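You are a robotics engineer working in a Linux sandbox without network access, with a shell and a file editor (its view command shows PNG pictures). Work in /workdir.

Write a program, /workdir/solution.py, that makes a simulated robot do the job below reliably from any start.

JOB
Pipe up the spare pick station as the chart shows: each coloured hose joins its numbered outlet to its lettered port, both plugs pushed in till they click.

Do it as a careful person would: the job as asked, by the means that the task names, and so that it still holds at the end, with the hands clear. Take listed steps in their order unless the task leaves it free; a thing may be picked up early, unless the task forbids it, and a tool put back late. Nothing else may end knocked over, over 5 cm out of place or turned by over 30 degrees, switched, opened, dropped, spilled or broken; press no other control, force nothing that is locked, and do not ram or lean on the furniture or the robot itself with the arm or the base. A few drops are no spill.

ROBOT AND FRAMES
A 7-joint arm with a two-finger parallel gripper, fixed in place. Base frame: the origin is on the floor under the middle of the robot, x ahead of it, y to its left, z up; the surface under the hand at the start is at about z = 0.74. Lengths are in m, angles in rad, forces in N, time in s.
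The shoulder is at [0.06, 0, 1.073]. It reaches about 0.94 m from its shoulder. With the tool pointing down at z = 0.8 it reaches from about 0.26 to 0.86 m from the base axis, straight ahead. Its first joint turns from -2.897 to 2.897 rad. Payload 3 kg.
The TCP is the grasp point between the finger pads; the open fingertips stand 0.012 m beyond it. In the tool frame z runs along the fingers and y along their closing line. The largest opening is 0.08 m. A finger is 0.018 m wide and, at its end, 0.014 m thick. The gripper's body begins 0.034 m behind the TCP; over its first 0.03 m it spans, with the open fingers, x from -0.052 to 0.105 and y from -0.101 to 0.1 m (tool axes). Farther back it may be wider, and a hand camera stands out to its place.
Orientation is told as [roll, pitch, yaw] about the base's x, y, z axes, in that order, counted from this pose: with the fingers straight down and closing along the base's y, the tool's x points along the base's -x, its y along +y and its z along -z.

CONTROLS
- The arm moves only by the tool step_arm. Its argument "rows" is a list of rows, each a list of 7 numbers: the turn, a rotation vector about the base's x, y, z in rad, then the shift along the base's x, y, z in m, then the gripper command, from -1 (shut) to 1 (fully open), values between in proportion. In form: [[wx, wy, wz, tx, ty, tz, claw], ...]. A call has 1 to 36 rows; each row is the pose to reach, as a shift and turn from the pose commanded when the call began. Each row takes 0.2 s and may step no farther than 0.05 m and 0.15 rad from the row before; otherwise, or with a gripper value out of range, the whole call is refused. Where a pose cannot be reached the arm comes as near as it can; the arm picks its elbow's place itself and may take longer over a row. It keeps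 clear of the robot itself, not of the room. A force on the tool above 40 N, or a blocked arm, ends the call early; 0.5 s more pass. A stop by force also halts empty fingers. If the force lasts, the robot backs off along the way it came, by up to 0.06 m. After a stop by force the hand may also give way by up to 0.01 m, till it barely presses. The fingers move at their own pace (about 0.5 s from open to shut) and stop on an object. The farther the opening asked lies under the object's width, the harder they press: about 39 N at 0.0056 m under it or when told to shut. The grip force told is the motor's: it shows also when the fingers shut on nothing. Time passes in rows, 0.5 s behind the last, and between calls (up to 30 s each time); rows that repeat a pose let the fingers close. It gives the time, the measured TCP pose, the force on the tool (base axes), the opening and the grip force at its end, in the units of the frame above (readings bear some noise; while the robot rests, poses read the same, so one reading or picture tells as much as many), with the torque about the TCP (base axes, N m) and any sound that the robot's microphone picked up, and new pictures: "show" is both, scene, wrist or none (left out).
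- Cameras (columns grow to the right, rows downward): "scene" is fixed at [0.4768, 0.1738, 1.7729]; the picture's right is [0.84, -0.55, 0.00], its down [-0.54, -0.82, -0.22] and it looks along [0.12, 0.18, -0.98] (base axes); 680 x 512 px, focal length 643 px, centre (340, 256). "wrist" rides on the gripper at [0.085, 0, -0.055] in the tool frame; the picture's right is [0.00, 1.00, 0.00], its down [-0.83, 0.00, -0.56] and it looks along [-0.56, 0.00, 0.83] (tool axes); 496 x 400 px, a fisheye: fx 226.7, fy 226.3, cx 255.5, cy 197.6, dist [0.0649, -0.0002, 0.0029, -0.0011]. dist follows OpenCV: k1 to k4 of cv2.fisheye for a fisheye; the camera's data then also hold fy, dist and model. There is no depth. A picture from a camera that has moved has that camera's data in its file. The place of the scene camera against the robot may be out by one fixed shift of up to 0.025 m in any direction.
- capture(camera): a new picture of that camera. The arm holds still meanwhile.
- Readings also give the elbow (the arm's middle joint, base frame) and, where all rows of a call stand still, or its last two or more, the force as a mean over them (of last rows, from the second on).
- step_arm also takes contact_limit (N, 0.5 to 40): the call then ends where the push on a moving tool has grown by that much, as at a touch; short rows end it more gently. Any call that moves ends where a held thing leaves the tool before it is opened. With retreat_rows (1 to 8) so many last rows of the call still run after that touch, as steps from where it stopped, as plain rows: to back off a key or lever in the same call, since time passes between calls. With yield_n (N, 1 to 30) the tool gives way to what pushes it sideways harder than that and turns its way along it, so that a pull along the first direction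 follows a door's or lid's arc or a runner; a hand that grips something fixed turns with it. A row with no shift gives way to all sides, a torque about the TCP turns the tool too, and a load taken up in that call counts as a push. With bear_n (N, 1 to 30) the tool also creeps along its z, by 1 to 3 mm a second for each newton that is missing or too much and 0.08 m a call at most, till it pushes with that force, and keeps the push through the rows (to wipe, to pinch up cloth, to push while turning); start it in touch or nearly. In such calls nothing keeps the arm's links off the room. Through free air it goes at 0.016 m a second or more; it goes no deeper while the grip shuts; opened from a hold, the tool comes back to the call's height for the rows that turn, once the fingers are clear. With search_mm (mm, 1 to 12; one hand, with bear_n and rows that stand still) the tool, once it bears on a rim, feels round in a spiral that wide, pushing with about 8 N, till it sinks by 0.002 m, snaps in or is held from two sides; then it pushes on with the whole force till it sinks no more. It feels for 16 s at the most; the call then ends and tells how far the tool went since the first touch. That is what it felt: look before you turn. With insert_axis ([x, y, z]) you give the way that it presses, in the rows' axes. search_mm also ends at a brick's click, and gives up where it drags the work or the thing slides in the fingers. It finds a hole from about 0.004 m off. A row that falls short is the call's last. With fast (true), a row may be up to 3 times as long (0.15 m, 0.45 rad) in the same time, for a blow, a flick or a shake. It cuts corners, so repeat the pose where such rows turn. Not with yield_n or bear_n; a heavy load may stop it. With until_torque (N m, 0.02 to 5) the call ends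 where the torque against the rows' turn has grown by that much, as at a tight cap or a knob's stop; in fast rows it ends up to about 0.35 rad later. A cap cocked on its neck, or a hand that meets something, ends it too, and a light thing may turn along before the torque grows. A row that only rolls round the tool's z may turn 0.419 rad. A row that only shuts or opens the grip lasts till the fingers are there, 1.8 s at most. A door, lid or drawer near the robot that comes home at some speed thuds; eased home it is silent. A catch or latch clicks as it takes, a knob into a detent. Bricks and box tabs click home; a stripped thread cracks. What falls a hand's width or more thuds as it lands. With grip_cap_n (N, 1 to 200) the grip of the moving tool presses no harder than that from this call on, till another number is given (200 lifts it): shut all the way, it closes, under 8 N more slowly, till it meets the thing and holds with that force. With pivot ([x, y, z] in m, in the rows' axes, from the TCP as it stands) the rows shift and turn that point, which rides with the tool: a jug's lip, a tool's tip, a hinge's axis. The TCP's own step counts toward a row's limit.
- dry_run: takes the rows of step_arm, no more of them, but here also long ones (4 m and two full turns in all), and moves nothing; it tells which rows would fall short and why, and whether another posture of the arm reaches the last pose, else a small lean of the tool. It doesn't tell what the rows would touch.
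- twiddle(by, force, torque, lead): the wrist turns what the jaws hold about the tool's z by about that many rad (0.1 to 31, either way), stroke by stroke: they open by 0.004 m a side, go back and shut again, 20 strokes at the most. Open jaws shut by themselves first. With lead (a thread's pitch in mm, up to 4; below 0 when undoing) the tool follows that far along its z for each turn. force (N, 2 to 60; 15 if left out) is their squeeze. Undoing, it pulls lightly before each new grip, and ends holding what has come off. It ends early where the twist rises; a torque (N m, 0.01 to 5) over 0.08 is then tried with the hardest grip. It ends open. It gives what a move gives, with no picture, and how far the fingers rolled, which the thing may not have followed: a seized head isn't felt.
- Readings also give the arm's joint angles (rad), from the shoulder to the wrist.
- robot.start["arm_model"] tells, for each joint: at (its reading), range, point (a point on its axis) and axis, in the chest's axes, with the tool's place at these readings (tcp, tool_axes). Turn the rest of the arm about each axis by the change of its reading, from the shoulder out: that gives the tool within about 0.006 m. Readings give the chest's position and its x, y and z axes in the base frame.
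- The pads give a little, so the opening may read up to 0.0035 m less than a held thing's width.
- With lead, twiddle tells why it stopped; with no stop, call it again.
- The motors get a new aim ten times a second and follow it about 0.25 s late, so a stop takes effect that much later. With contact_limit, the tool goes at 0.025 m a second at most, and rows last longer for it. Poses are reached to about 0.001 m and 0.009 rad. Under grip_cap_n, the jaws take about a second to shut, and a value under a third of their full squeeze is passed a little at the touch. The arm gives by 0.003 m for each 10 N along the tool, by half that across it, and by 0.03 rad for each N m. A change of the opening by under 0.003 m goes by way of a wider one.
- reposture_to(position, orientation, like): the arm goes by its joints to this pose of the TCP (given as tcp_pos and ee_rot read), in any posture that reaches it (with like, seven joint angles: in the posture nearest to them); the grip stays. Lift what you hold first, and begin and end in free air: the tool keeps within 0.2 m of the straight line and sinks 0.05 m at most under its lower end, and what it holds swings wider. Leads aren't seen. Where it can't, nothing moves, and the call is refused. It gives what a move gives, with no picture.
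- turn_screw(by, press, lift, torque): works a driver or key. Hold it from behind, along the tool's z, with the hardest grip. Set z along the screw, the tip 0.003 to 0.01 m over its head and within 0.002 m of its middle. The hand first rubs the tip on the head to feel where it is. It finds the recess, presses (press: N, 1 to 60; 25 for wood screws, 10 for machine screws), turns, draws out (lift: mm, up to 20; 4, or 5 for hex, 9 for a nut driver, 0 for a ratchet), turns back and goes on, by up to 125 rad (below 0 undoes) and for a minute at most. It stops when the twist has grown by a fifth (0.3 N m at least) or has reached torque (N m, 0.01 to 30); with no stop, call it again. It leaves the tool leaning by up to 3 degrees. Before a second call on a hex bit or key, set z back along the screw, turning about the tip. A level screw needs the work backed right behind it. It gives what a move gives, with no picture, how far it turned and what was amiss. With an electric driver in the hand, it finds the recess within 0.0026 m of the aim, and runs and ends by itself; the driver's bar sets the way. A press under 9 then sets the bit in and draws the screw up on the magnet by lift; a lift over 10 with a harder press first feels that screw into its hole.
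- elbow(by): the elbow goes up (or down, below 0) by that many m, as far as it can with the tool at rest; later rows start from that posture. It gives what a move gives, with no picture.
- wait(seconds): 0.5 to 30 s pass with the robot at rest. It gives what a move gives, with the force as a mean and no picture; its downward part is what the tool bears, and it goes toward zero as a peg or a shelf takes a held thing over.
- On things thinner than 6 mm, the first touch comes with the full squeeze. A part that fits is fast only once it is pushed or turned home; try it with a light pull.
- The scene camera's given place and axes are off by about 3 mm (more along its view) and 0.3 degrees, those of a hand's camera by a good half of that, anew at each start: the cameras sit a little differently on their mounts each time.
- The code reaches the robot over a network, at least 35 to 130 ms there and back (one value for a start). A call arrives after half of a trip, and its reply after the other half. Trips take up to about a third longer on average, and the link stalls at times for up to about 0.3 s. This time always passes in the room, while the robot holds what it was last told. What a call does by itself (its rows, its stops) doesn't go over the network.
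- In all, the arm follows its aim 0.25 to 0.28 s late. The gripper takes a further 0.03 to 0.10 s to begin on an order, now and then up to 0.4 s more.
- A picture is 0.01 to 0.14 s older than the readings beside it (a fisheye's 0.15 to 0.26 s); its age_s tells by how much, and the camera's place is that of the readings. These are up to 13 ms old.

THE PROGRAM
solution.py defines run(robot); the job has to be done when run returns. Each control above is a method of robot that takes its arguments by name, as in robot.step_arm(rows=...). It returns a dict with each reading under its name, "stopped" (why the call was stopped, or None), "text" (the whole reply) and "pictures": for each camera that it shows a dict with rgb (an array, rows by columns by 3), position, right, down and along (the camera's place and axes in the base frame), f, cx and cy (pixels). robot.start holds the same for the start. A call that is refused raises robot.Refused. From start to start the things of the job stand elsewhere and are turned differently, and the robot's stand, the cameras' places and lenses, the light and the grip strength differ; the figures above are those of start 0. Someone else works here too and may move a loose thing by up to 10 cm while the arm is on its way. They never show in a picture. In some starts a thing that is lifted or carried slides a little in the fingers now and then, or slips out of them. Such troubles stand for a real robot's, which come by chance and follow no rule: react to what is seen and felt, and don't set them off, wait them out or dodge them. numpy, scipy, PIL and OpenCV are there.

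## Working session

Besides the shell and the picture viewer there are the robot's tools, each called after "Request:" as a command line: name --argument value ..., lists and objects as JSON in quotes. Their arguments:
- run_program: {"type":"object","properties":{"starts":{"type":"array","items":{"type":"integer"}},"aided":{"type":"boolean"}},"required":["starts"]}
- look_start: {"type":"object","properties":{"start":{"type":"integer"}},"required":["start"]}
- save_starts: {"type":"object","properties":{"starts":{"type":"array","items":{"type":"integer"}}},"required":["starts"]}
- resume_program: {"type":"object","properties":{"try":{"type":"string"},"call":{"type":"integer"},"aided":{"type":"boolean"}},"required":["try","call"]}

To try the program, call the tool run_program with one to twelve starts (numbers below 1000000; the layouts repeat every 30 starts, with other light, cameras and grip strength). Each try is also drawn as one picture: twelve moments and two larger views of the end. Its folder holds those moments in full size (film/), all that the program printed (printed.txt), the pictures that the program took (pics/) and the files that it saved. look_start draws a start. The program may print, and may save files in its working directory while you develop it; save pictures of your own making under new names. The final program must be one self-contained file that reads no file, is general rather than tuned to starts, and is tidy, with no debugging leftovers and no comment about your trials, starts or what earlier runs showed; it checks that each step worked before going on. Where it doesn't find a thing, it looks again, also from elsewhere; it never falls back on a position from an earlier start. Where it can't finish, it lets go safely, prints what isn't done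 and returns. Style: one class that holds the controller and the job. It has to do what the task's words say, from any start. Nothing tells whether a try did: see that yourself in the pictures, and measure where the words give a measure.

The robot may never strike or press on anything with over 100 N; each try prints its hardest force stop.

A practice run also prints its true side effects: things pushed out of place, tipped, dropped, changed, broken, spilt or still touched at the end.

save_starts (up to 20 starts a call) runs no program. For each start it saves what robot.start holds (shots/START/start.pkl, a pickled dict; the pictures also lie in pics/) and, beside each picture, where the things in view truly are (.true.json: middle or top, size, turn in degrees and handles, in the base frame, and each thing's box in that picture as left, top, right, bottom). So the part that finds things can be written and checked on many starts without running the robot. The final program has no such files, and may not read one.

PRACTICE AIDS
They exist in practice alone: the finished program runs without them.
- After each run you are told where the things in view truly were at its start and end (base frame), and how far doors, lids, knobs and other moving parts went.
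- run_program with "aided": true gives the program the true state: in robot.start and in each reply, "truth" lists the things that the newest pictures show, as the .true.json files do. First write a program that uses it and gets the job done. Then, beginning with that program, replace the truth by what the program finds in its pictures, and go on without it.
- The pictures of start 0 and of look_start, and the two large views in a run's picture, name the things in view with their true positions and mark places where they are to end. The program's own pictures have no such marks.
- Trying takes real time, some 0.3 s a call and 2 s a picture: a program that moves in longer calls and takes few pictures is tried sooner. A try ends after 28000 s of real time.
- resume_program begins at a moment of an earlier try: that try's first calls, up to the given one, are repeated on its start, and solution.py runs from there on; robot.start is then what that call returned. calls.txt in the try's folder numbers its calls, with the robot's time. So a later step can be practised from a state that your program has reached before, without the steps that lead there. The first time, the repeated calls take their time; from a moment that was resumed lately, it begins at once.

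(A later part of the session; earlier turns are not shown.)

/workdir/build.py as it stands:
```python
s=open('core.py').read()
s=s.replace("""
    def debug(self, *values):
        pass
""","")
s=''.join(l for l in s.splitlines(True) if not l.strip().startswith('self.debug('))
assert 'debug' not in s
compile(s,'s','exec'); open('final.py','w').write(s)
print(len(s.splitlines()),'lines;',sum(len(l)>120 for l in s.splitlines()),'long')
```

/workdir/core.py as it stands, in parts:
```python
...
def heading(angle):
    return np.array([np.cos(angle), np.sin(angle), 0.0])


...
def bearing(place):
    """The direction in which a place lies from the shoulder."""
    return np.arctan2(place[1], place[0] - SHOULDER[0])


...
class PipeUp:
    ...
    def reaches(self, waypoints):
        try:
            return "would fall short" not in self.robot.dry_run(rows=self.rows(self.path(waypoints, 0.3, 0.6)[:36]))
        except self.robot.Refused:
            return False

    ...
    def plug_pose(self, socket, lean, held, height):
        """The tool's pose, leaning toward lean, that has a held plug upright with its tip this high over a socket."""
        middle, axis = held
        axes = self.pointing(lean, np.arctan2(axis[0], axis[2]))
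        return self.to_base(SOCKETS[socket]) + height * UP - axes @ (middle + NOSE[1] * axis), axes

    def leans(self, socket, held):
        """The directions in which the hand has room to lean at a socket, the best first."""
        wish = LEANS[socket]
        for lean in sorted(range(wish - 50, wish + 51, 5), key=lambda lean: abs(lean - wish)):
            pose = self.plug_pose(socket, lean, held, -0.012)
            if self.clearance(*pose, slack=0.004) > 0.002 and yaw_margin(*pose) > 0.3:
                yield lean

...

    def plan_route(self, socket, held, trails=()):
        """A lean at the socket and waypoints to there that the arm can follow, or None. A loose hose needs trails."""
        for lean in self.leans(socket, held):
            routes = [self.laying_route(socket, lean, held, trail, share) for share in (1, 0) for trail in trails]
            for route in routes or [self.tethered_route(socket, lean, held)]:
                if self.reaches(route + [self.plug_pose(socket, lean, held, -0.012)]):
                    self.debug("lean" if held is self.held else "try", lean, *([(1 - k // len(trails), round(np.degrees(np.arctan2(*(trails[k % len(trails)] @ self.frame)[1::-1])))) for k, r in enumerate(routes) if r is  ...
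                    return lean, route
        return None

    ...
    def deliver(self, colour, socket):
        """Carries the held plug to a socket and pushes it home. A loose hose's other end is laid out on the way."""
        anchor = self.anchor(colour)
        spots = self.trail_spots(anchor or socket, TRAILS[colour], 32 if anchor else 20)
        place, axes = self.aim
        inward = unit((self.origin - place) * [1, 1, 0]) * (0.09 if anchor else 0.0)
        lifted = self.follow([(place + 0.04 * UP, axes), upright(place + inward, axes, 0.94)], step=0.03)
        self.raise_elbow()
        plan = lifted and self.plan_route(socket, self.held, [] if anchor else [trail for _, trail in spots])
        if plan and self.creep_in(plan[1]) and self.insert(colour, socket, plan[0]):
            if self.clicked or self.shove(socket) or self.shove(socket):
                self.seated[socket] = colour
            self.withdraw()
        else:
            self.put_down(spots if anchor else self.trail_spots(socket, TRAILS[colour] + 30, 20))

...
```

```bash
cd /workdir && grep -h SHORT runs/038*/dev.txt | cut -c1-120; awk '/===== yellow 4/{f=1} /===== black 5/{f=0} f{print}' runs/038_start75/dev.txt | grep -v "dry\|measure\|pull\|back\|eased" | cut -c1-200 | head -30; awk '/===== green E/{f=1} /===== green 3/{f=0} f{print}' runs/038_start65/dev.txt | grep -v "dry\|pull\|back\|eased" | cut -c1-200 | head -12
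```

```text
 166.4    SHORT 0.0470 0.1050 [ 0.21  1.25 -0.64  0.45  0.76  1.5   1.77] 
 200.8    SHORT 0.0330 0.0020 [ 0.41  1.38  0.32  0.52  0.09  1.92 -2.56] 
 618.1    SHORT 0.0236 0.0008 [ 0.3   1.41  0.43  0.47  0.04  1.91 -2.45] 
 669.3    SHORT 0.0339 0.0000 [ 0.15  1.45  0.6   0.51  0.05  1.87 -2.27] 
 762.9    SHORT 0.0334 0.0022 [ 0.21  1.42  0.3   0.46  0.23  1.84 -2.36] 
 466.8    SHORT 0.0161 0.0010 [ 0.31  1.41  0.39  0.47  0.02  2.09 -2.61] 
 494.3    SHORT 0.0327 0.0031 [ 0.23  1.34  0.56  0.43 -0.11  2.22 -2.56] 
 545.5    SHORT 0.0269 0.0000 [ 0.23  1.45  0.49  0.43 -0.05  2.08 -2.57] 
 617.1    SHORT 0.0264 0.0022 [ 0.23  1.4   0.43  0.46 -0.12  2.02 -2.7 ] 
 507.1    SHORT 0.0171 0.0000 [ 0.35  1.34  0.2   0.56  0.18  2.05 -2.65] 
 538.4    SHORT 0.0422 0.0104 [ 0.28  1.36  0.35  0.44  0.04  2.17 -2.63] 
 596.3    SHORT 0.0281 0.0021 [ 0.24  1.38  0.37  0.54  0.06  2.04 -2.59] 
 672.1    SHORT 0.0311 0.0020 [ 0.42  1.4  -0.3   0.45  0.53  2.05 -2.83] 
 104.1    SHORT 0.0154 0.0000 [ 0.5   1.31  0.14  0.57  0.27  1.91 -2.56] 
 182.0    SHORT 0.0301 0.0058 [ 0.45  1.42  0.21  0.42  0.18  1.97 -2.57] 
 605.6    SHORT 0.0329 0.0028 [ 0.33  1.43  0.45  0.44 -0.03  1.94 -2.51] 
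 650.8    SHORT 0.0266 0.0000 [ 0.17  1.43  0.52  0.51  0.12  1.86 -2.28] 
 738.1    SHORT 0.0320 0.0109 [ 0.18  1.39  0.37  0.53  0.16  1.81 -2.35] 
 509.9 ===== yellow 4
 513.5 plugs yellow 0.2400 0.0300 (([0.199 0.094] [1.    0.022]))
 518.6 try 45 0 0
 518.6 try 45 0 0
 518.6 try 45 0 0
 518.6 ways (0.0000 0.2600 0.2600 0.5200 0.6100 0.7600 0.9700 1.0000 1.2900 1.3100 1.5400 1.7700 1.6500)
 518.6 way 51.0000 0.0000 0.0144 0.0373
 525.6 flat False 0.0006 [ 0.06 -0.38  0.13]
 526.4 gauge yellow -0.0006 0.6896 off -0.5 True true shift [-1.3  0.2 -0.1] w 0.0101 tilt 81
 529.5 lean 45 0 0
 536.8 gauge yellow -0.0004 0.4327 off -0.2 True true shift [ 0.   0.2 -0.5] w 0.0101 tilt 4
 538.4    SHORT 0.0422 0.0104 [ 0.28  1.36  0.35  0.44  0.04  2.17 -2.63] 
 538.4 insert 4 0.0000 0.0000 off
 555.9 plugs yellow 0.2400 0.0300 (([ 0.225 -0.007] [ 0.784 -0.621]))
 560.8 try 45 0 0
 560.8 try 45 0 0
 560.8 try 45 0 0
 560.8 ways (1.0600 1.3200 0.8500 1.2500 0.7600 1.6600 1.5600 1.0600)
 560.8 way 51.0000 19.5982 0.0177 0.0521
 567.6 flat False 0.0002 [ 0.02 -0.07  0.23]
 568.4 gauge yellow 0.0029 0.6828 off -0.7 True true shift [ 2.6 -0.2  0.3] w 0.0101 tilt 78
 570.9 lean 40 0 0
 577.6 gauge yellow -0.0004 0.4623 off -0.2 True true shift [-1.1 -0.1 -0.1] w 0.0100 tilt 5
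 586.4    HEARD snap
 587.6 press 3/1.7[0 0 1] 6/4.5[-1 -4  5] 8/5.5[ 0 -2  8] 11/6.7[-1 -3 13] 14/10.4[-1  0 12]snap
 593.6 insert 4 0.0000 0.0000 in
 596.3    SHORT 0.0281 0.0021 [ 0.24  1.38  0.37  0.54  0.06  2.04 -2.59] 
 411.8 ===== green E
 415.2 plugs green 0.2400 0.0300 ()
 427.0 plugs green -0.2400 0.0300 (([-0.345  0.234] [-0.043  0.999]) ([-0.337 -0.045] [ 0.021 -1.   ]))
 438.2 measure green | err [ 0.8 -0.1  0.3] yaw -0.7 z 0.7463 pitch 0.0 lk 0.97 | err [ 0.6 -0.  -0.4] yaw -0.6 z 0.7457 pitch -2.2 lk 0.97
 438.2 try 300 0 0
 438.2 try 300 0 0
 438.2 try 300 0 0
 438.2 ways ()
 438.2 shift [-0.245 -0.   ] [-0. -1.] 90.0000 (False 0) 0 4 0.0105 0.1824
 452.0    STOP stopped in row 2: the force on the tool changed by as much as was asked; the commanded pose now lies on the ro
 452.0    KEY ((stopped in row 2 the force on the tool changed by as much as was asked; the c))
 462.2 plugs green 0.2400 0.0300 ()
```

```bash
cd /workdir && grep -n -A3 -B3 "^ 538.4" runs/038_start75/calls_dev.txt | cut -c1-420 | head -24; echo; grep -n -A4 -B4 "^ 452.0" runs/038_start65/calls_dev.txt | cut -c1-220; echo; grep -n -A3 -B3 "^ 166.4" runs/038_start50/calls_dev.txt | cut -c1-420 | head -20;  echo; grep -n -A3 -B3 "^ 618.1" runs/038_start60/calls_dev.txt | cut -c1-420 | head -20
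```

```text
240- 529.5 8 [0.113 0.057 0.939] F [0.19, 0.22, -0.17] w 0.0101 q [ 0.26  0.48  0.15  1.77 -0.09  0.9  -1.98] {}
241- 534.5 17 [0.047 0.054 0.907] F [0.17, 0.31, 0.03] w 0.0101 q [ 0.25  1.24  0.36  0.58  0.07  2.15 -2.6 ] {}
242- 536.8 3 [0.046 0.056 0.873] F [0.4, -0.1, 0.1] w 0.0101 q [ 0.28  1.36  0.35  0.44  0.04  2.17 -2.63] {'contact_limit': 12}
243: 538.4 5 [0.046 0.056 0.873] F [0.13, 0.43, -0.36] w 0.0101 q [ 0.28  1.36  0.35  0.44  0.04  2.17 -2.63] {'contact_limit': 12}
244-time_s: 538.4
245-tcp_pos: [0.62, 0.2992, 0.8722]
246-ee_rot: [0.0, -0.883, -3.13]

161- 442.1 3 [-0.338 -0.047  0.794] F [-0.9, 0.0, -0.6] w 0.019 q [ 0.91  0.26  0.31  2.67 -0.37  0.23  0.77] {}
162- 445.7 7 [-0.337 -0.046  0.757] F [0.06, -0.07, 0.03] w 0.019 q [ 1.02  0.39  0.17  2.63 -0.48  0.14  0.85] {'contact_limit': 12}
163- 447.1 3 [-0.337 -0.046  0.757] F [-0.06, -0.02, 0.24] w 0.01 q [ 1.02  0.39  0.17  2.63 -0.48  0.14  0.85] {}
164- 450.0 7 [-0.244  0.002  0.783] F [-0.44, 0.4, 0.1] w 0.01 q [ 0.72  0.32  0.25  2.63 -0.36  0.22  0.53] {}
165: 452.0 2 [-0.245 -0.     0.757] F [0.1, 0.5, 0.6] w 0.01 q [ 0.78  0.4   0.17  2.61 -0.42  0.15  0.58] {'contact_limit': 12}
166- 453.2 2 [-0.245 -0.     0.757] F [-0.22, 0.15, 0.19] w 0.0191 q [ 0.78  0.4   0.17  2.61 -0.42  0.15  0.58] {}
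167- 454.8 4 [-0.245 -0.001  0.838] F [-0.2, -0.2, -0.3] w 0.0191 q [ 0.58  0.12  0.44  2.68 -0.13  0.35  0.35] {}
168- 460.2 24 [0.234 0.032 0.982] F [0.9, -0.4, -0.3] w 0.0191 q [ 0.36  0.11 -0.25  2.23 -0.31  0.66 -2.01] {}
169- 462.2 3 [0.233 0.028 0.969] F [-0.15, -0.18, -0.12] w 0.0191 q [ 0.4   0.11 -0.29  2.3  -0.64  0.55 -1.72] {}

53- 149.3 24 [0.074 0.029 1.   ] F [0.5, -0.3, -0.2] w 0.0195 q [ 0.59  0.08 -0.31  2.16  0.04  0.9  -1.02] {}
54- 153.2 16 [0.232 0.03  0.97 ] F [0.4, 0.2, 0.0] w 0.0195 q [ 0.58  0.32 -0.49  2.06 -0.39  0.56 -1.91] {}
55- 159.9 24 [0.268 0.08  0.999] F [-0.4, -0.5, 0.2] w 0.0195 q [ 0.54  0.61 -0.6   1.49  0.36  1.15 -0.44] {}
56: 166.4 24 [0.337 0.168 0.961] F [-0.02, -0.09, 0.04] w 0.0195 q [ 0.21  1.25 -0.64  0.45  0.76  1.5   1.77] {}
57-time_s: 166.4
58-tcp_pos: [0.8685, 0.0664, 0.9609]
59-ee_rot: [0.0, 0.155, -1.834]

263- 614.2 3 [0.009 0.056 0.817] F [2.02, 1.11, 2.9] w 0.01 q [ 0.26  1.3   0.43  0.72  0.05  1.78 -2.46] {}
264- 615.4 3 [0.009 0.056 0.817] F [3.39, 1.56, -1.14] w 0.01 q [ 0.26  1.29  0.43  0.72  0.05  1.78 -2.46] {}
265- 616.6 2 [0.009 0.055 0.817] F [0.45, 0.16, -0.03] w 0.019 q [ 0.26  1.3   0.43  0.71  0.05  1.79 -2.46] {}
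266: 618.1 2 [0.015 0.059 0.826] F [0.09, -0.21, -0.14] w 0.019 q [ 0.3   1.41  0.43  0.47  0.04  1.91 -2.45] {}
267-time_s: 618.1
268-tcp_pos: [0.6341, 0.3582, 0.8266]
269-ee_rot: [-0.006, -0.77, 2.973]
```

```bash
cd /workdir && grep -c "way 40" runs/038*/dev.txt | tr '\n' ' '; echo; grep -h " lean " runs/038_start60/dev.txt runs/038_start90/dev.txt | awk '{printf "%s ",$3}'; echo; python3 - <<'EOF'
s=open('/workdir/core.py').read()
def rep(a,b,n=1):
    global s
    assert s.count(a)==n,(a,s.count(a))
    s=s.replace(a,b)
rep('''    def plan_route(self, socket, held, trails=()):
        """A lean at the socket and waypoints to there that the arm can follow, or None. A loose hose needs trails."""
        for lean in self.leans(socket, held):
''','''    def plan_route(self, socket, held, trails=(), spare=0.008):
        """A lean at a socket and waypoints to there that leave the arm reach to spare. A loose hose needs trails."""
        for lean in self.leans(socket, held):
''')
rep('''                if self.reaches(route + [self.plug_pose(socket, lean, held, -0.012)]):
''','''                beyond = route[-1][0] + spare * heading(bearing(route[-1][0])), route[-1][1]
                if self.reaches(route + [beyond, self.plug_pose(socket, lean, held, -0.012)]):
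''')
rep('''        plan = lifted and self.plan_route(socket, self.held, [] if anchor else [trail for _, trail in spots])
''','''        trails = [] if anchor else [trail for _, trail in spots]
        plan = lifted and (self.plan_route(socket, self.held, trails) or self.plan_route(socket, self.held, trails, 0))
''')
open('/workdir/core.py','w').write(s)
EOF
python3 build.py
```

```text
runs/038_start50/dev.txt:0 runs/038_start60/dev.txt:0 runs/038_start62/dev.txt:0 runs/038_start63/dev.txt:0 runs/038_start65/dev.txt:0 runs/038_start68/dev.txt:0 runs/038_start71/dev.txt:0 runs/038_start73/dev.txt:0 runs/038_start74/dev.txt:0 runs/038_start75/dev.txt:0 runs/038_start76/dev.txt:0 runs/038_start90/dev.txt:0 
45 45 320 315 285 300 35 20 20 285 45 45 320 315 285 300 40 20 20 285 
1243 lines; 0 long
```

Request:
run_program --starts '[120,75,91,107,108,109,111,113,115,117,118,119]' --aided true

```text
start 120: the program ran to its end; ended at 807 s after 897 calls; force stops 0; side effects: none; picture: runs/039_start120/film.png
truly, at the start (base frame, m): blue air hose middle [0.406, 0.483, 0.745]; blue hose plug middle [0.499, 0.589, 0.746], turned -42.0 degrees; blue hose plug middle [0.332, 0.363, 0.746], turned -29.0 degrees; red air hose middle [0.821, 0.116, 0.743]; red hose plug middle [0.902, 0.232, 0.746], turned -37.0 degrees; red hose plug middle [0.733, 0.005, 0.746], turned -37.0 degrees; green air hose middle [0.384, 0.62, 0.743]; green hose plug middle [0.488, 0.716, 0.746], turned -45.0 degrees; green hose plug middle [0.287, 0.517, 0.746], turned -45.0 degrees; yellow air hose middle [0.749, 0.232, 0.743]; yellow hose plug middle [0.816, 0.357, 0.746], turned -30.0 degrees; yellow hose plug middle [0.673, 0.112, 0.746], turned -30.0 degrees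; black air hose middle [0.459, 0.516, 0.743]; black hose plug middle [0.593, 0.562, 0.746], turned -67.0 degrees; black hose plug middle [0.326, 0.466, 0.746], turned -71.0 degrees
truly, at the end (base frame, m): blue air hose middle [0.497, 0.402, 0.857]; blue hose plug middle [0.494, 0.345, 0.806], turned -116.0 degrees; blue hose plug middle [0.56, 0.419, 0.809], turned 112.0 degrees; red air hose middle [0.518, 0.408, 0.872]; red hose plug middle [0.455, 0.384, 0.806], turned -109.0 degrees; red hose plug middle [0.589, 0.391, 0.808], turned 108.0 degrees; green air hose middle [0.595, 0.296, 0.847]; green hose plug middle [0.617, 0.363, 0.808], turned -11.0 degrees; green hose plug middle [0.625, 0.215, 0.802], turned 8.0 degrees; yellow air hose middle [0.615, 0.314, 0.863]; yellow hose plug middle [0.645, 0.335, 0.808], turned -92.0 degrees; yellow hose plug middle [0.596, 0.243, 0.802], turned -7.0 degrees; black air hose middle [0.602, 0.305, 0.874]; black hose plug middle [0.547, 0.292, 0.8], turned 159.0 degrees; black hose plug middle [0.673, 0.307, 0.808], turned 83.0 degrees
All five hoses are plugged in at both ends.

start 75: the program ran to its end; ended at 715 s after 508 calls; force stops 0; side effects: none; picture: runs/039_start75/film.png
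truly, at the start (base frame, m): blue air hose middle [0.436, 0.503, 0.743]; blue hose plug middle [0.538, 0.601, 0.746], turned -44.0 degrees; blue hose plug middle [0.34, 0.398, 0.746], turned -44.0 degrees; red air hose middle [0.803, 0.12, 0.743]; red hose plug middle [0.902, 0.221, 0.746], turned -47.0 degrees; red hose plug middle [0.696, 0.027, 0.746], turned -47.0 degrees; green air hose middle [0.359, 0.582, 0.743]; green hose plug middle [0.467, 0.675, 0.746], turned -47.0 degrees; green hose plug middle [0.258, 0.483, 0.746], turned -48.0 degrees; yellow air hose middle [0.706, 0.151, 0.743]; yellow hose plug middle [0.789, 0.266, 0.746], turned -38.0 degrees; yellow hose plug middle [0.615, 0.043, 0.746], turned -38.0 degrees; black air hose middle [0.354, 0.51, 0.743]; black hose plug middle [0.466, 0.595, 0.746], turned -51.0 degrees; black hose plug middle [0.247, 0.417, 0.746], turned -51.0 degrees
truly, at the end (base frame, m): blue air hose middle [0.464, 0.367, 0.855]; blue hose plug middle [0.458, 0.309, 0.806], turned -130.0 degrees; blue hose plug middle [0.525, 0.384, 0.808], turned 112.0 degrees; red air hose middle [0.485, 0.373, 0.87]; red hose plug middle [0.419, 0.348, 0.806], turned -156.0 degrees; red hose plug middle [0.554, 0.356, 0.809], turned 113.0 degrees; green air hose middle [0.552, 0.253, 0.829]; green hose plug middle [0.582, 0.327, 0.808], turned 23.0 degrees; green hose plug middle [0.588, 0.179, 0.803], turned 9.0 degrees; yellow air hose middle [0.565, 0.28, 0.858]; yellow hose plug middle [0.609, 0.299, 0.809], turned -55.0 degrees; yellow hose plug middle [0.561, 0.207, 0.802], turned -6.0 degrees; black air hose middle [0.567, 0.292, 0.855]; black hose plug middle [0.511, 0.257, 0.8], turned 154.0 degrees; black hose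 plug middle [0.639, 0.271, 0.808], turned 107.0 degrees
All five hoses are plugged in at both ends.

start 91: the program ran to its end; ended at 838 s after 701 calls; force stops 0; side effects: none; picture: runs/039_start91/film.png
truly, at the start (base frame, m): blue air hose middle [0.407, 0.547, 0.743]; blue hose plug middle [0.504, 0.65, 0.746], turned -42.0 degrees; blue hose plug middle [0.316, 0.438, 0.746], turned -42.0 degrees; red air hose middle [0.774, 0.149, 0.743]; red hose plug middle [0.89, 0.23, 0.746], turned -57.0 degrees; red hose plug middle [0.653, 0.077, 0.746], turned -57.0 degrees; green air hose middle [0.38, 0.666, 0.743]; green hose plug middle [0.482, 0.764, 0.746], turned -45.0 degrees; green hose plug middle [0.284, 0.562, 0.746], turned -45.0 degrees; yellow air hose middle [0.698, 0.224, 0.743]; yellow hose plug middle [0.796, 0.326, 0.746], turned -46.0 degrees; yellow hose plug middle [0.594, 0.128, 0.746], turned -46.0 degrees; black air hose middle [0.435, 0.617, 0.743]; black hose plug middle [0.535, 0.718, 0.746], turned -43.0 degrees; black hose plug middle [0.343, 0.51, 0.746], turned -43.0 degrees
truly, at the end (base frame, m): blue air hose middle [0.476, 0.418, 0.878]; blue hose plug middle [0.458, 0.38, 0.807], turned -132.0 degrees; blue hose plug middle [0.525, 0.455, 0.808], turned 112.0 degrees; red air hose middle [0.488, 0.397, 0.836]; red hose plug middle [0.419, 0.42, 0.807], turned 156.0 degrees; red hose plug middle [0.554, 0.426, 0.808], turned 113.0 degrees; green air hose middle [0.555, 0.325, 0.849]; green hose plug middle [0.582, 0.398, 0.809], turned 13.0 degrees; green hose plug middle [0.589, 0.25, 0.802], turned 9.0 degrees; yellow air hose middle [0.587, 0.339, 0.875]; yellow hose plug middle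 [0.611, 0.37, 0.808], turned -87.0 degrees; yellow hose plug middle [0.561, 0.278, 0.802], turned -5.0 degrees; black air hose middle [0.57, 0.324, 0.873]; black hose plug middle [0.511, 0.328, 0.8], turned 149.0 degrees; black hose plug middle [0.639, 0.342, 0.808], turned 98.0 degrees
All five hoses are plugged in at both ends.

start 107: the program ran to its end; ended at 748 s after 466 calls; force stops 0; side effects: none; picture: runs/039_start107/film.png
truly, at the start (base frame, m): blue air hose middle [0.294, 0.358, 0.743]; blue hose plug middle [0.397, 0.455, 0.746], turned -45.0 degrees; blue hose plug middle [0.197, 0.255, 0.746], turned -45.0 degrees; red air hose middle [0.691, -0.005, 0.743]; red hose plug middle [0.806, 0.078, 0.746], turned -56.0 degrees; red hose plug middle [0.571, -0.08, 0.746], turned -56.0 degrees; green air hose middle [0.235, 0.435, 0.743]; green hose plug middle [0.341, 0.53, 0.746], turned -46.0 degrees; green hose plug middle [0.137, 0.334, 0.746], turned -46.0 degrees; yellow air hose middle [0.67, 0.09, 0.743]; yellow hose plug middle [0.784, 0.174, 0.746], turned -55.0 degrees; yellow hose plug middle [0.551, 0.013, 0.746], turned -55.0 degrees; black air hose middle [0.271, 0.405, 0.743]; black hose plug middle [0.379, 0.497, 0.746], turned -47.0 degrees; black hose plug middle [0.17, 0.305, 0.746], turned -47.0 degrees; piping chart middle [0.647, 0.48, 0.873], turned -55.0 degrees
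truly, at the end (base frame, m): blue air hose middle [0.364, 0.257, 0.867]; blue hose plug middle [0.352, 0.203, 0.806], turned -129.0 degrees; blue hose plug middle [0.419, 0.278, 0.809], turned 112.0 degrees; red air hose middle [0.378, 0.266, 0.873]; red hose plug middle [0.313, 0.243, 0.806], turned -152.0 degrees; red hose plug middle [0.448, 0.25, 0.809], turned 110.0 degrees; green air hose middle [0.458, 0.151, 0.862]; green hose plug middle [0.476, 0.221, 0.808], turned 23.0 degrees; green hose plug middle [0.483, 0.073, 0.802], turned 6.0 degrees; yellow air hose middle [0.49, 0.155, 0.878]; yellow hose plug middle [0.505, 0.193, 0.809], turned -42.0 degrees; yellow hose plug middle [0.455, 0.101, 0.803], turned -9.0 degrees; black air hose middle [0.462, 0.139, 0.87]; black hose plug middle [0.405, 0.15, 0.8], turned 127.0 degrees; black hose plug middle [0.532, 0.165, 0.809], turned 114.0 degrees
All five hoses are plugged in at both ends.

start 108: the program ran to its end; ended at 999 s after 641 calls; force stops 0; side effects: none; picture: runs/039_start108/film.png
truly, at the start (base frame, m): blue air hose middle [0.274, 0.441, 0.743]; blue hose plug middle [0.381, 0.532, 0.746], turned -48.0 degrees; blue hose plug middle [0.172, 0.342, 0.746], turned -48.0 degrees; red air hose middle [0.684, 0.19, 0.743]; red hose plug middle [0.763, 0.308, 0.746], turned -36.0 degrees; red hose plug middle [0.598, 0.078, 0.746], turned -36.0 degrees; green air hose middle [0.237, 0.605, 0.743]; green hose plug middle [0.343, 0.699, 0.746], turned -46.0 degrees; green hose plug middle [0.138, 0.504, 0.746], turned -46.0 degrees; yellow air hose middle [0.615, 0.145, 0.743]; yellow hose plug middle [0.663, 0.278, 0.746], turned -22.0 degrees; yellow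 hose plug middle [0.558, 0.016, 0.746], turned -22.0 degrees; black air hose middle [0.242, 0.49, 0.743]; black hose plug middle [0.337, 0.594, 0.746], turned -40.0 degrees; black hose plug middle [0.153, 0.379, 0.746], turned -41.0 degrees
truly, at the end (base frame, m): blue air hose middle [0.323, 0.37, 0.855]; blue hose plug middle [0.317, 0.31, 0.806], turned -132.0 degrees; blue hose plug middle [0.384, 0.384, 0.809], turned 114.0 degrees; red air hose middle [0.341, 0.383, 0.861]; red hose plug middle [0.278, 0.349, 0.806], turned -148.0 degrees; red hose plug middle [0.412, 0.356, 0.809], turned 112.0 degrees; green air hose middle [0.414, 0.256, 0.847]; green hose plug middle [0.44, 0.328, 0.808], turned 22.0 degrees; green hose plug middle [0.448, 0.179, 0.802], turned 8.0 degrees; yellow air hose middle [0.445, 0.269, 0.876]; yellow hose plug middle [0.468, 0.299, 0.809], turned -51.0 degrees; yellow hose plug middle [0.419, 0.207, 0.802], turned -7.0 degrees; black air hose middle [0.438, 0.236, 0.843]; black hose plug middle [0.37, 0.257, 0.8], turned 128.0 degrees; black hose plug middle [0.497, 0.271, 0.809], turned 113.0 degrees
All five hoses are plugged in at both ends.

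start 109: the program ran to its end; ended at 2361 s after 1298 calls; force stops 5, the hardest at 40 N; side effects: none; picture: runs/039_start109/film.png
truly, at the start (base frame, m): blue air hose middle [0.342, 0.422, 0.743]; blue hose plug middle [0.436, 0.527, 0.746], turned -40.0 degrees; blue hose plug middle [0.254, 0.311, 0.746], turned -40.0 degrees; red air hose middle [0.69, -0.021, 0.743]; red hose plug middle [0.776, 0.092, 0.746], turned -40.0 degrees; red hose plug middle [0.596, -0.126, 0.746], turned -40.0 degrees; green air hose middle [0.237, 0.445, 0.743]; green hose plug middle [0.334, 0.548, 0.746], turned -41.0 degrees; green hose plug middle [0.148, 0.335, 0.746], turned -41.0 degrees; yellow air hose middle [0.616, 0.079, 0.743]; yellow hose plug middle [0.685, 0.203, 0.746], turned -31.0 degrees; yellow hose plug middle [0.54, -0.04, 0.746], turned -31.0 degrees; black air hose middle [0.275, 0.411, 0.743]; black hose plug middle [0.376, 0.509, 0.746], turned -44.0 degrees; black hose plug middle [0.18, 0.306, 0.746], turned -44.0 degrees; piping chart middle [0.687, 0.424, 0.873], turned -49.0 degrees
truly, at the end (base frame, m): blue air hose middle [0.354, 0.261, 0.854]; blue hose plug middle [0.352, 0.204, 0.806], turned -118.0 degrees; blue hose plug middle [0.419, 0.278, 0.809], turned 112.0 degrees; red air hose middle [0.378, 0.259, 0.876]; red hose plug middle [0.313, 0.243, 0.806], turned -125.0 degrees; red hose plug middle [0.447, 0.25, 0.808], turned 112.0 degrees; green air hose middle [0.248, 0.436, 0.743]; green hose plug middle [0.334, 0.548, 0.746], turned -40.0 degrees; green hose plug middle [0.173, 0.317, 0.746], turned -38.0 degrees; yellow air hose middle [0.486, 0.153, 0.879]; yellow hose plug middle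 [0.505, 0.193, 0.808], turned -27.0 degrees; yellow hose plug middle [0.455, 0.101, 0.802], turned -10.0 degrees; black air hose middle [0.466, 0.194, 0.845]; black hose plug middle [0.532, 0.165, 0.809], turned -114.0 degrees; black hose plug middle [0.405, 0.151, 0.8], turned -51.0 degrees
Not plugged: green into 3, green into E.

start 111: the program ran to its end; ended at 788 s after 496 calls; force stops 0; side effects: none; picture: runs/039_start111/film.png
truly, at the start (base frame, m): blue air hose middle [0.396, 0.422, 0.743]; blue hose plug middle [0.498, 0.52, 0.746], turned -43.0 degrees; blue hose plug middle [0.302, 0.316, 0.746], turned -43.0 degrees; red air hose middle [0.794, 0.11, 0.743]; red hose plug middle [0.916, 0.182, 0.746], turned -62.0 degrees; red hose plug middle [0.667, 0.048, 0.746], turned -62.0 degrees; green air hose middle [0.453, 0.492, 0.744]; green hose plug middle [0.548, 0.597, 0.746], turned -41.0 degrees; green hose plug middle [0.373, 0.377, 0.746], turned -33.0 degrees; yellow air hose middle [0.688, 0.128, 0.743]; yellow hose plug middle [0.763, 0.248, 0.746], turned -34.0 degrees; yellow hose plug middle [0.606, 0.013, 0.746], turned -34.0 degrees; black air hose middle [0.412, 0.516, 0.743]; black hose plug middle [0.512, 0.617, 0.746], turned -43.0 degrees; black hose plug middle [0.319, 0.409, 0.746], turned -43.0 degrees
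truly, at the end (base frame, m): blue air hose middle [0.436, 0.34, 0.849]; blue hose plug middle [0.423, 0.274, 0.806], turned -132.0 degrees; blue hose plug middle [0.49, 0.349, 0.808], turned 112.0 degrees; red air hose middle [0.445, 0.35, 0.848]; red hose plug middle [0.384, 0.313, 0.806], turned -113.0 degrees; red hose plug middle [0.518, 0.32, 0.808], turned 112.0 degrees; green air hose middle [0.521, 0.221, 0.848]; green hose plug middle [0.546, 0.292, 0.808], turned 13.0 degrees; green hose plug middle [0.554, 0.144, 0.803], turned 8.0 degrees; yellow air hose middle [0.558, 0.23, 0.877]; yellow hose plug middle [0.575, 0.264, 0.809], turned -23.0 degrees; yellow hose plug middle [0.526, 0.172, 0.802], turned -9.0 degrees; black air hose middle [0.534, 0.211, 0.87]; black hose plug middle [0.476, 0.222, 0.8], turned 129.0 degrees; black hose plug middle [0.603, 0.235, 0.808], turned 113.0 degrees
All five hoses are plugged in at both ends.

start 113: the program ran to its end; ended at 700 s after 431 calls; force stops 0; side effects: none; picture: runs/039_start113/film.png
truly, at the start (base frame, m): blue air hose middle [0.315, 0.442, 0.743]; blue hose plug middle [0.418, 0.538, 0.746], turned -45.0 degrees; blue hose plug middle [0.218, 0.338, 0.746], turned -45.0 degrees; red air hose middle [0.702, 0.047, 0.743]; red hose plug middle [0.807, 0.142, 0.746], turned -50.0 degrees; red hose plug middle [0.59, -0.04, 0.746], turned -50.0 degrees; green air hose middle [0.248, 0.519, 0.743]; green hose plug middle [0.357, 0.611, 0.746], turned -48.0 degrees; green hose plug middle [0.147, 0.421, 0.746], turned -48.0 degrees; yellow air hose middle [0.688, 0.155, 0.743]; yellow hose plug middle [0.797, 0.245, 0.746], turned -52.0 degrees; yellow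 hose plug middle [0.573, 0.072, 0.746], turned -52.0 degrees; black air hose middle [0.333, 0.515, 0.743]; black hose plug middle [0.438, 0.609, 0.746], turned -46.0 degrees; black hose plug middle [0.234, 0.414, 0.746], turned -46.0 degrees
truly, at the end (base frame, m): blue air hose middle [0.36, 0.337, 0.844]; blue hose plug middle [0.352, 0.274, 0.806], turned -117.0 degrees; blue hose plug middle [0.419, 0.349, 0.808], turned 113.0 degrees; red air hose middle [0.373, 0.349, 0.849]; red hose plug middle [0.313, 0.313, 0.806], turned -149.0 degrees; red hose plug middle [0.447, 0.32, 0.808], turned 112.0 degrees; green air hose middle [0.447, 0.218, 0.842]; green hose plug middle [0.475, 0.292, 0.808], turned 22.0 degrees; green hose plug middle [0.483, 0.144, 0.802], turned 8.0 degrees; yellow air hose middle [0.488, 0.226, 0.877]; yellow hose plug middle [0.504, 0.264, 0.808], turned -23.0 degrees; yellow hose plug middle [0.455, 0.172, 0.802], turned -8.0 degrees; black air hose middle [0.462, 0.21, 0.868]; black hose plug middle [0.405, 0.222, 0.8], turned 130.0 degrees; black hose plug middle [0.532, 0.236, 0.809], turned 113.0 degrees
All five hoses are plugged in at both ends.

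start 115: the program ran to its end; ended at 761 s after 530 calls; force stops 1, the hardest at 40 N; side effects: none; picture: runs/039_start115/film.png
truly, at the start (base frame, m): blue air hose middle [0.337, 0.506, 0.743]; blue hose plug middle [0.438, 0.606, 0.746], turned -43.0 degrees; blue hose plug middle [0.244, 0.4, 0.746], turned -43.0 degrees; red air hose middle [0.728, 0.226, 0.743]; red hose plug middle [0.792, 0.353, 0.746], turned -29.0 degrees; red hose plug middle [0.655, 0.105, 0.746], turned -29.0 degrees; green air hose middle [0.264, 0.607, 0.743]; green hose plug middle [0.365, 0.706, 0.746], turned -44.0 degrees; green hose plug middle [0.169, 0.501, 0.746], turned -44.0 degrees; yellow air hose middle [0.693, 0.235, 0.744]; yellow hose plug middle [0.812, 0.312, 0.746], turned -58.0 degrees; yellow hose plug middle [0.57, 0.165, 0.746], turned -58.0 degrees; black air hose middle [0.294, 0.569, 0.743]; black hose plug middle [0.386, 0.677, 0.746], turned -39.0 degrees; black hose plug middle [0.209, 0.456, 0.746], turned -39.0 degrees
truly, at the end (base frame, m): blue air hose middle [0.361, 0.406, 0.855]; blue hose plug middle [0.352, 0.345, 0.806], turned -128.0 degrees; blue hose plug middle [0.419, 0.419, 0.808], turned 112.0 degrees; red air hose middle [0.375, 0.419, 0.861]; red hose plug middle [0.313, 0.385, 0.807], turned -152.0 degrees; red hose plug middle [0.447, 0.391, 0.808], turned 112.0 degrees; green air hose middle [0.446, 0.289, 0.833]; green hose plug middle [0.475, 0.363, 0.808], turned 24.0 degrees; green hose plug middle [0.482, 0.215, 0.802], turned 8.0 degrees; yellow air hose middle [0.485, 0.3, 0.878]; yellow hose plug middle [0.504, 0.334, 0.809], turned -43.0 degrees; yellow hose plug middle [0.455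, 0.243, 0.803], turned -8.0 degrees; black air hose middle [0.474, 0.272, 0.846]; black hose plug middle [0.405, 0.292, 0.801], turned 129.0 degrees; black hose plug middle [0.532, 0.306, 0.809], turned 114.0 degrees
All five hoses are plugged in at both ends.

start 117: the program ran to its end; ended at 815 s after 541 calls; force stops 0; side effects: none; picture: runs/039_start117/film.png
truly, at the start (base frame, m): blue air hose middle [0.399, 0.486, 0.743]; blue hose plug middle [0.513, 0.57, 0.746], turned -52.0 degrees; blue hose plug middle [0.291, 0.394, 0.746], turned -52.0 degrees; red air hose middle [0.767, 0.157, 0.743]; red hose plug middle [0.88, 0.242, 0.746], turned -55.0 degrees; red hose plug middle [0.648, 0.08, 0.746], turned -55.0 degrees; green air hose middle [0.306, 0.566, 0.743]; green hose plug middle [0.404, 0.668, 0.746], turned -42.0 degrees; green hose plug middle [0.216, 0.457, 0.746], turned -42.0 degrees; yellow air hose middle [0.672, 0.189, 0.743]; yellow hose plug middle [0.783, 0.277, 0.746], turned -54.0 degrees; yellow hose plug middle [0.555, 0.109, 0.746], turned -54.0 degrees; black air hose middle [0.393, 0.614, 0.743]; black hose plug middle [0.47, 0.733, 0.746], turned -31.0 degrees; black hose plug middle [0.324, 0.49, 0.746], turned -31.0 degrees; control box middle [0.788, -0.081, 0.765], turned -48.0 degrees
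truly, at the end (base frame, m): blue air hose middle [0.43, 0.405, 0.856]; blue hose plug middle [0.423, 0.345, 0.807], turned -132.0 degrees; blue hose plug middle [0.49, 0.419, 0.808], turned 112.0 degrees; red air hose middle [0.456, 0.402, 0.87]; red hose plug middle [0.384, 0.384, 0.806], turned -63.0 degrees; red hose plug middle [0.518, 0.391, 0.808], turned 22.0 degrees; green air hose middle [0.52, 0.289, 0.846]; green hose plug middle [0.546, 0.363, 0.808], turned 23.0 degrees; green hose plug middle [0.554, 0.214, 0.802], turned 8.0 degrees; yellow air hose middle [0.555, 0.298, 0.878]; yellow hose plug middle [0.575, 0.335, 0.808], turned -63.0 degrees; yellow hose plug middle [0.525, 0.243, 0.803], turned -4.0 degrees; black air hose middle [0.543, 0.272, 0.846]; black hose plug middle [0.476, 0.292, 0.8], turned 128.0 degrees; black hose plug middle [0.603, 0.306, 0.808], turned 114.0 degrees
All five hoses are plugged in at both ends.

start 118: the program ran to its end; ended at 721 s after 477 calls; force stops 0; side effects: none; picture: runs/039_start118/film.png
truly, at the start (base frame, m): blue air hose middle [0.354, 0.483, 0.743]; blue hose plug middle [0.455, 0.582, 0.746], turned -43.0 degrees; blue hose plug middle [0.26, 0.377, 0.746], turned -43.0 degrees; red air hose middle [0.739, 0.131, 0.743]; red hose plug middle [0.853, 0.215, 0.746], turned -56.0 degrees; red hose plug middle [0.619, 0.055, 0.746], turned -56.0 degrees; green air hose middle [0.326, 0.587, 0.743]; green hose plug middle [0.435, 0.678, 0.746], turned -48.0 degrees; green hose plug middle [0.223, 0.49, 0.746], turned -49.0 degrees; yellow air hose middle [0.666, 0.183, 0.743]; yellow hose plug middle [0.758, 0.291, 0.746], turned -42.0 degrees; yellow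 hose plug middle [0.568, 0.081, 0.746], turned -42.0 degrees; black air hose middle [0.377, 0.573, 0.743]; black hose plug middle [0.479, 0.671, 0.746], turned -44.0 degrees; black hose plug middle [0.282, 0.468, 0.746], turned -44.0 degrees; folded teal t-shirt middle [0.079, 0.783, 0.788], turned -45.0 degrees
truly, at the end (base frame, m): blue air hose middle [0.407, 0.351, 0.879]; blue hose plug middle [0.388, 0.31, 0.807], turned -155.0 degrees; blue hose plug middle [0.455, 0.384, 0.808], turned 112.0 degrees; red air hose middle [0.412, 0.363, 0.876]; red hose plug middle [0.349, 0.349, 0.806], turned -148.0 degrees; red hose plug middle [0.483, 0.356, 0.808], turned 110.0 degrees; green air hose middle [0.493, 0.258, 0.863]; green hose plug middle [0.511, 0.328, 0.808], turned 26.0 degrees; green hose plug middle [0.518, 0.179, 0.802], turned 8.0 degrees; yellow air hose middle [0.518, 0.266, 0.877]; yellow hose plug middle [0.539, 0.299, 0.809], turned -44.0 degrees; yellow hose plug middle [0.49, 0.207, 0.803], turned -10.0 degrees; black air hose middle [0.508, 0.239, 0.85]; black hose plug middle [0.44, 0.257, 0.8], turned 127.0 degrees; black hose plug middle [0.568, 0.271, 0.808], turned 112.0 degrees
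All five hoses are plugged in at both ends.

start 119: the program ran to its end; ended at 751 s after 471 calls; force stops 0; side effects: none; picture: runs/039_start119/film.png
truly, at the start (base frame, m): blue air hose middle [0.381, 0.48, 0.743]; blue hose plug middle [0.483, 0.578, 0.746], turned -44.0 degrees; blue hose plug middle [0.285, 0.376, 0.746], turned -44.0 degrees; red air hose middle [0.701, 0.181, 0.744]; red hose plug middle [0.742, 0.316, 0.746], turned -18.0 degrees; red hose plug middle [0.647, 0.05, 0.746], turned -21.0 degrees; green air hose middle [0.314, 0.582, 0.743]; green hose plug middle [0.42, 0.676, 0.746], turned -46.0 degrees; green hose plug middle [0.215, 0.481, 0.746], turned -46.0 degrees; yellow air hose middle [0.686, 0.205, 0.743]; yellow hose plug middle [0.793, 0.298, 0.746], turned -51.0 degrees; yellow hose plug middle [0.573, 0.12, 0.746], turned -51.0 degrees; black air hose middle [0.414, 0.574, 0.743]; black hose plug middle [0.526, 0.66, 0.746], turned -50.0 degrees; black hose plug middle [0.308, 0.48, 0.746], turned -50.0 degrees; folded teal t-shirt middle [0.115, 0.818, 0.788], turned -45.0 degrees
truly, at the end (base frame, m): blue air hose middle [0.43, 0.409, 0.843]; blue hose plug middle [0.423, 0.345, 0.806], turned -130.0 degrees; blue hose plug middle [0.49, 0.419, 0.809], turned 113.0 degrees; red air hose middle [0.443, 0.419, 0.846]; red hose plug middle [0.384, 0.384, 0.806], turned -111.0 degrees; red hose plug middle [0.518, 0.391, 0.808], turned 111.0 degrees; green air hose middle [0.52, 0.29, 0.847]; green hose plug middle [0.546, 0.363, 0.808], turned -23.0 degrees; green hose plug middle [0.554, 0.214, 0.803], turned 10.0 degrees; yellow air hose middle [0.558, 0.298, 0.878]; yellow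 hose plug middle [0.574, 0.335, 0.809], turned -23.0 degrees; yellow hose plug middle [0.525, 0.243, 0.803], turned -9.0 degrees; black air hose middle [0.543, 0.272, 0.845]; black hose plug middle [0.476, 0.292, 0.8], turned 127.0 degrees; black hose plug middle [0.603, 0.306, 0.808], turned 111.0 degrees
All five hoses are plugged in at both ends.
```

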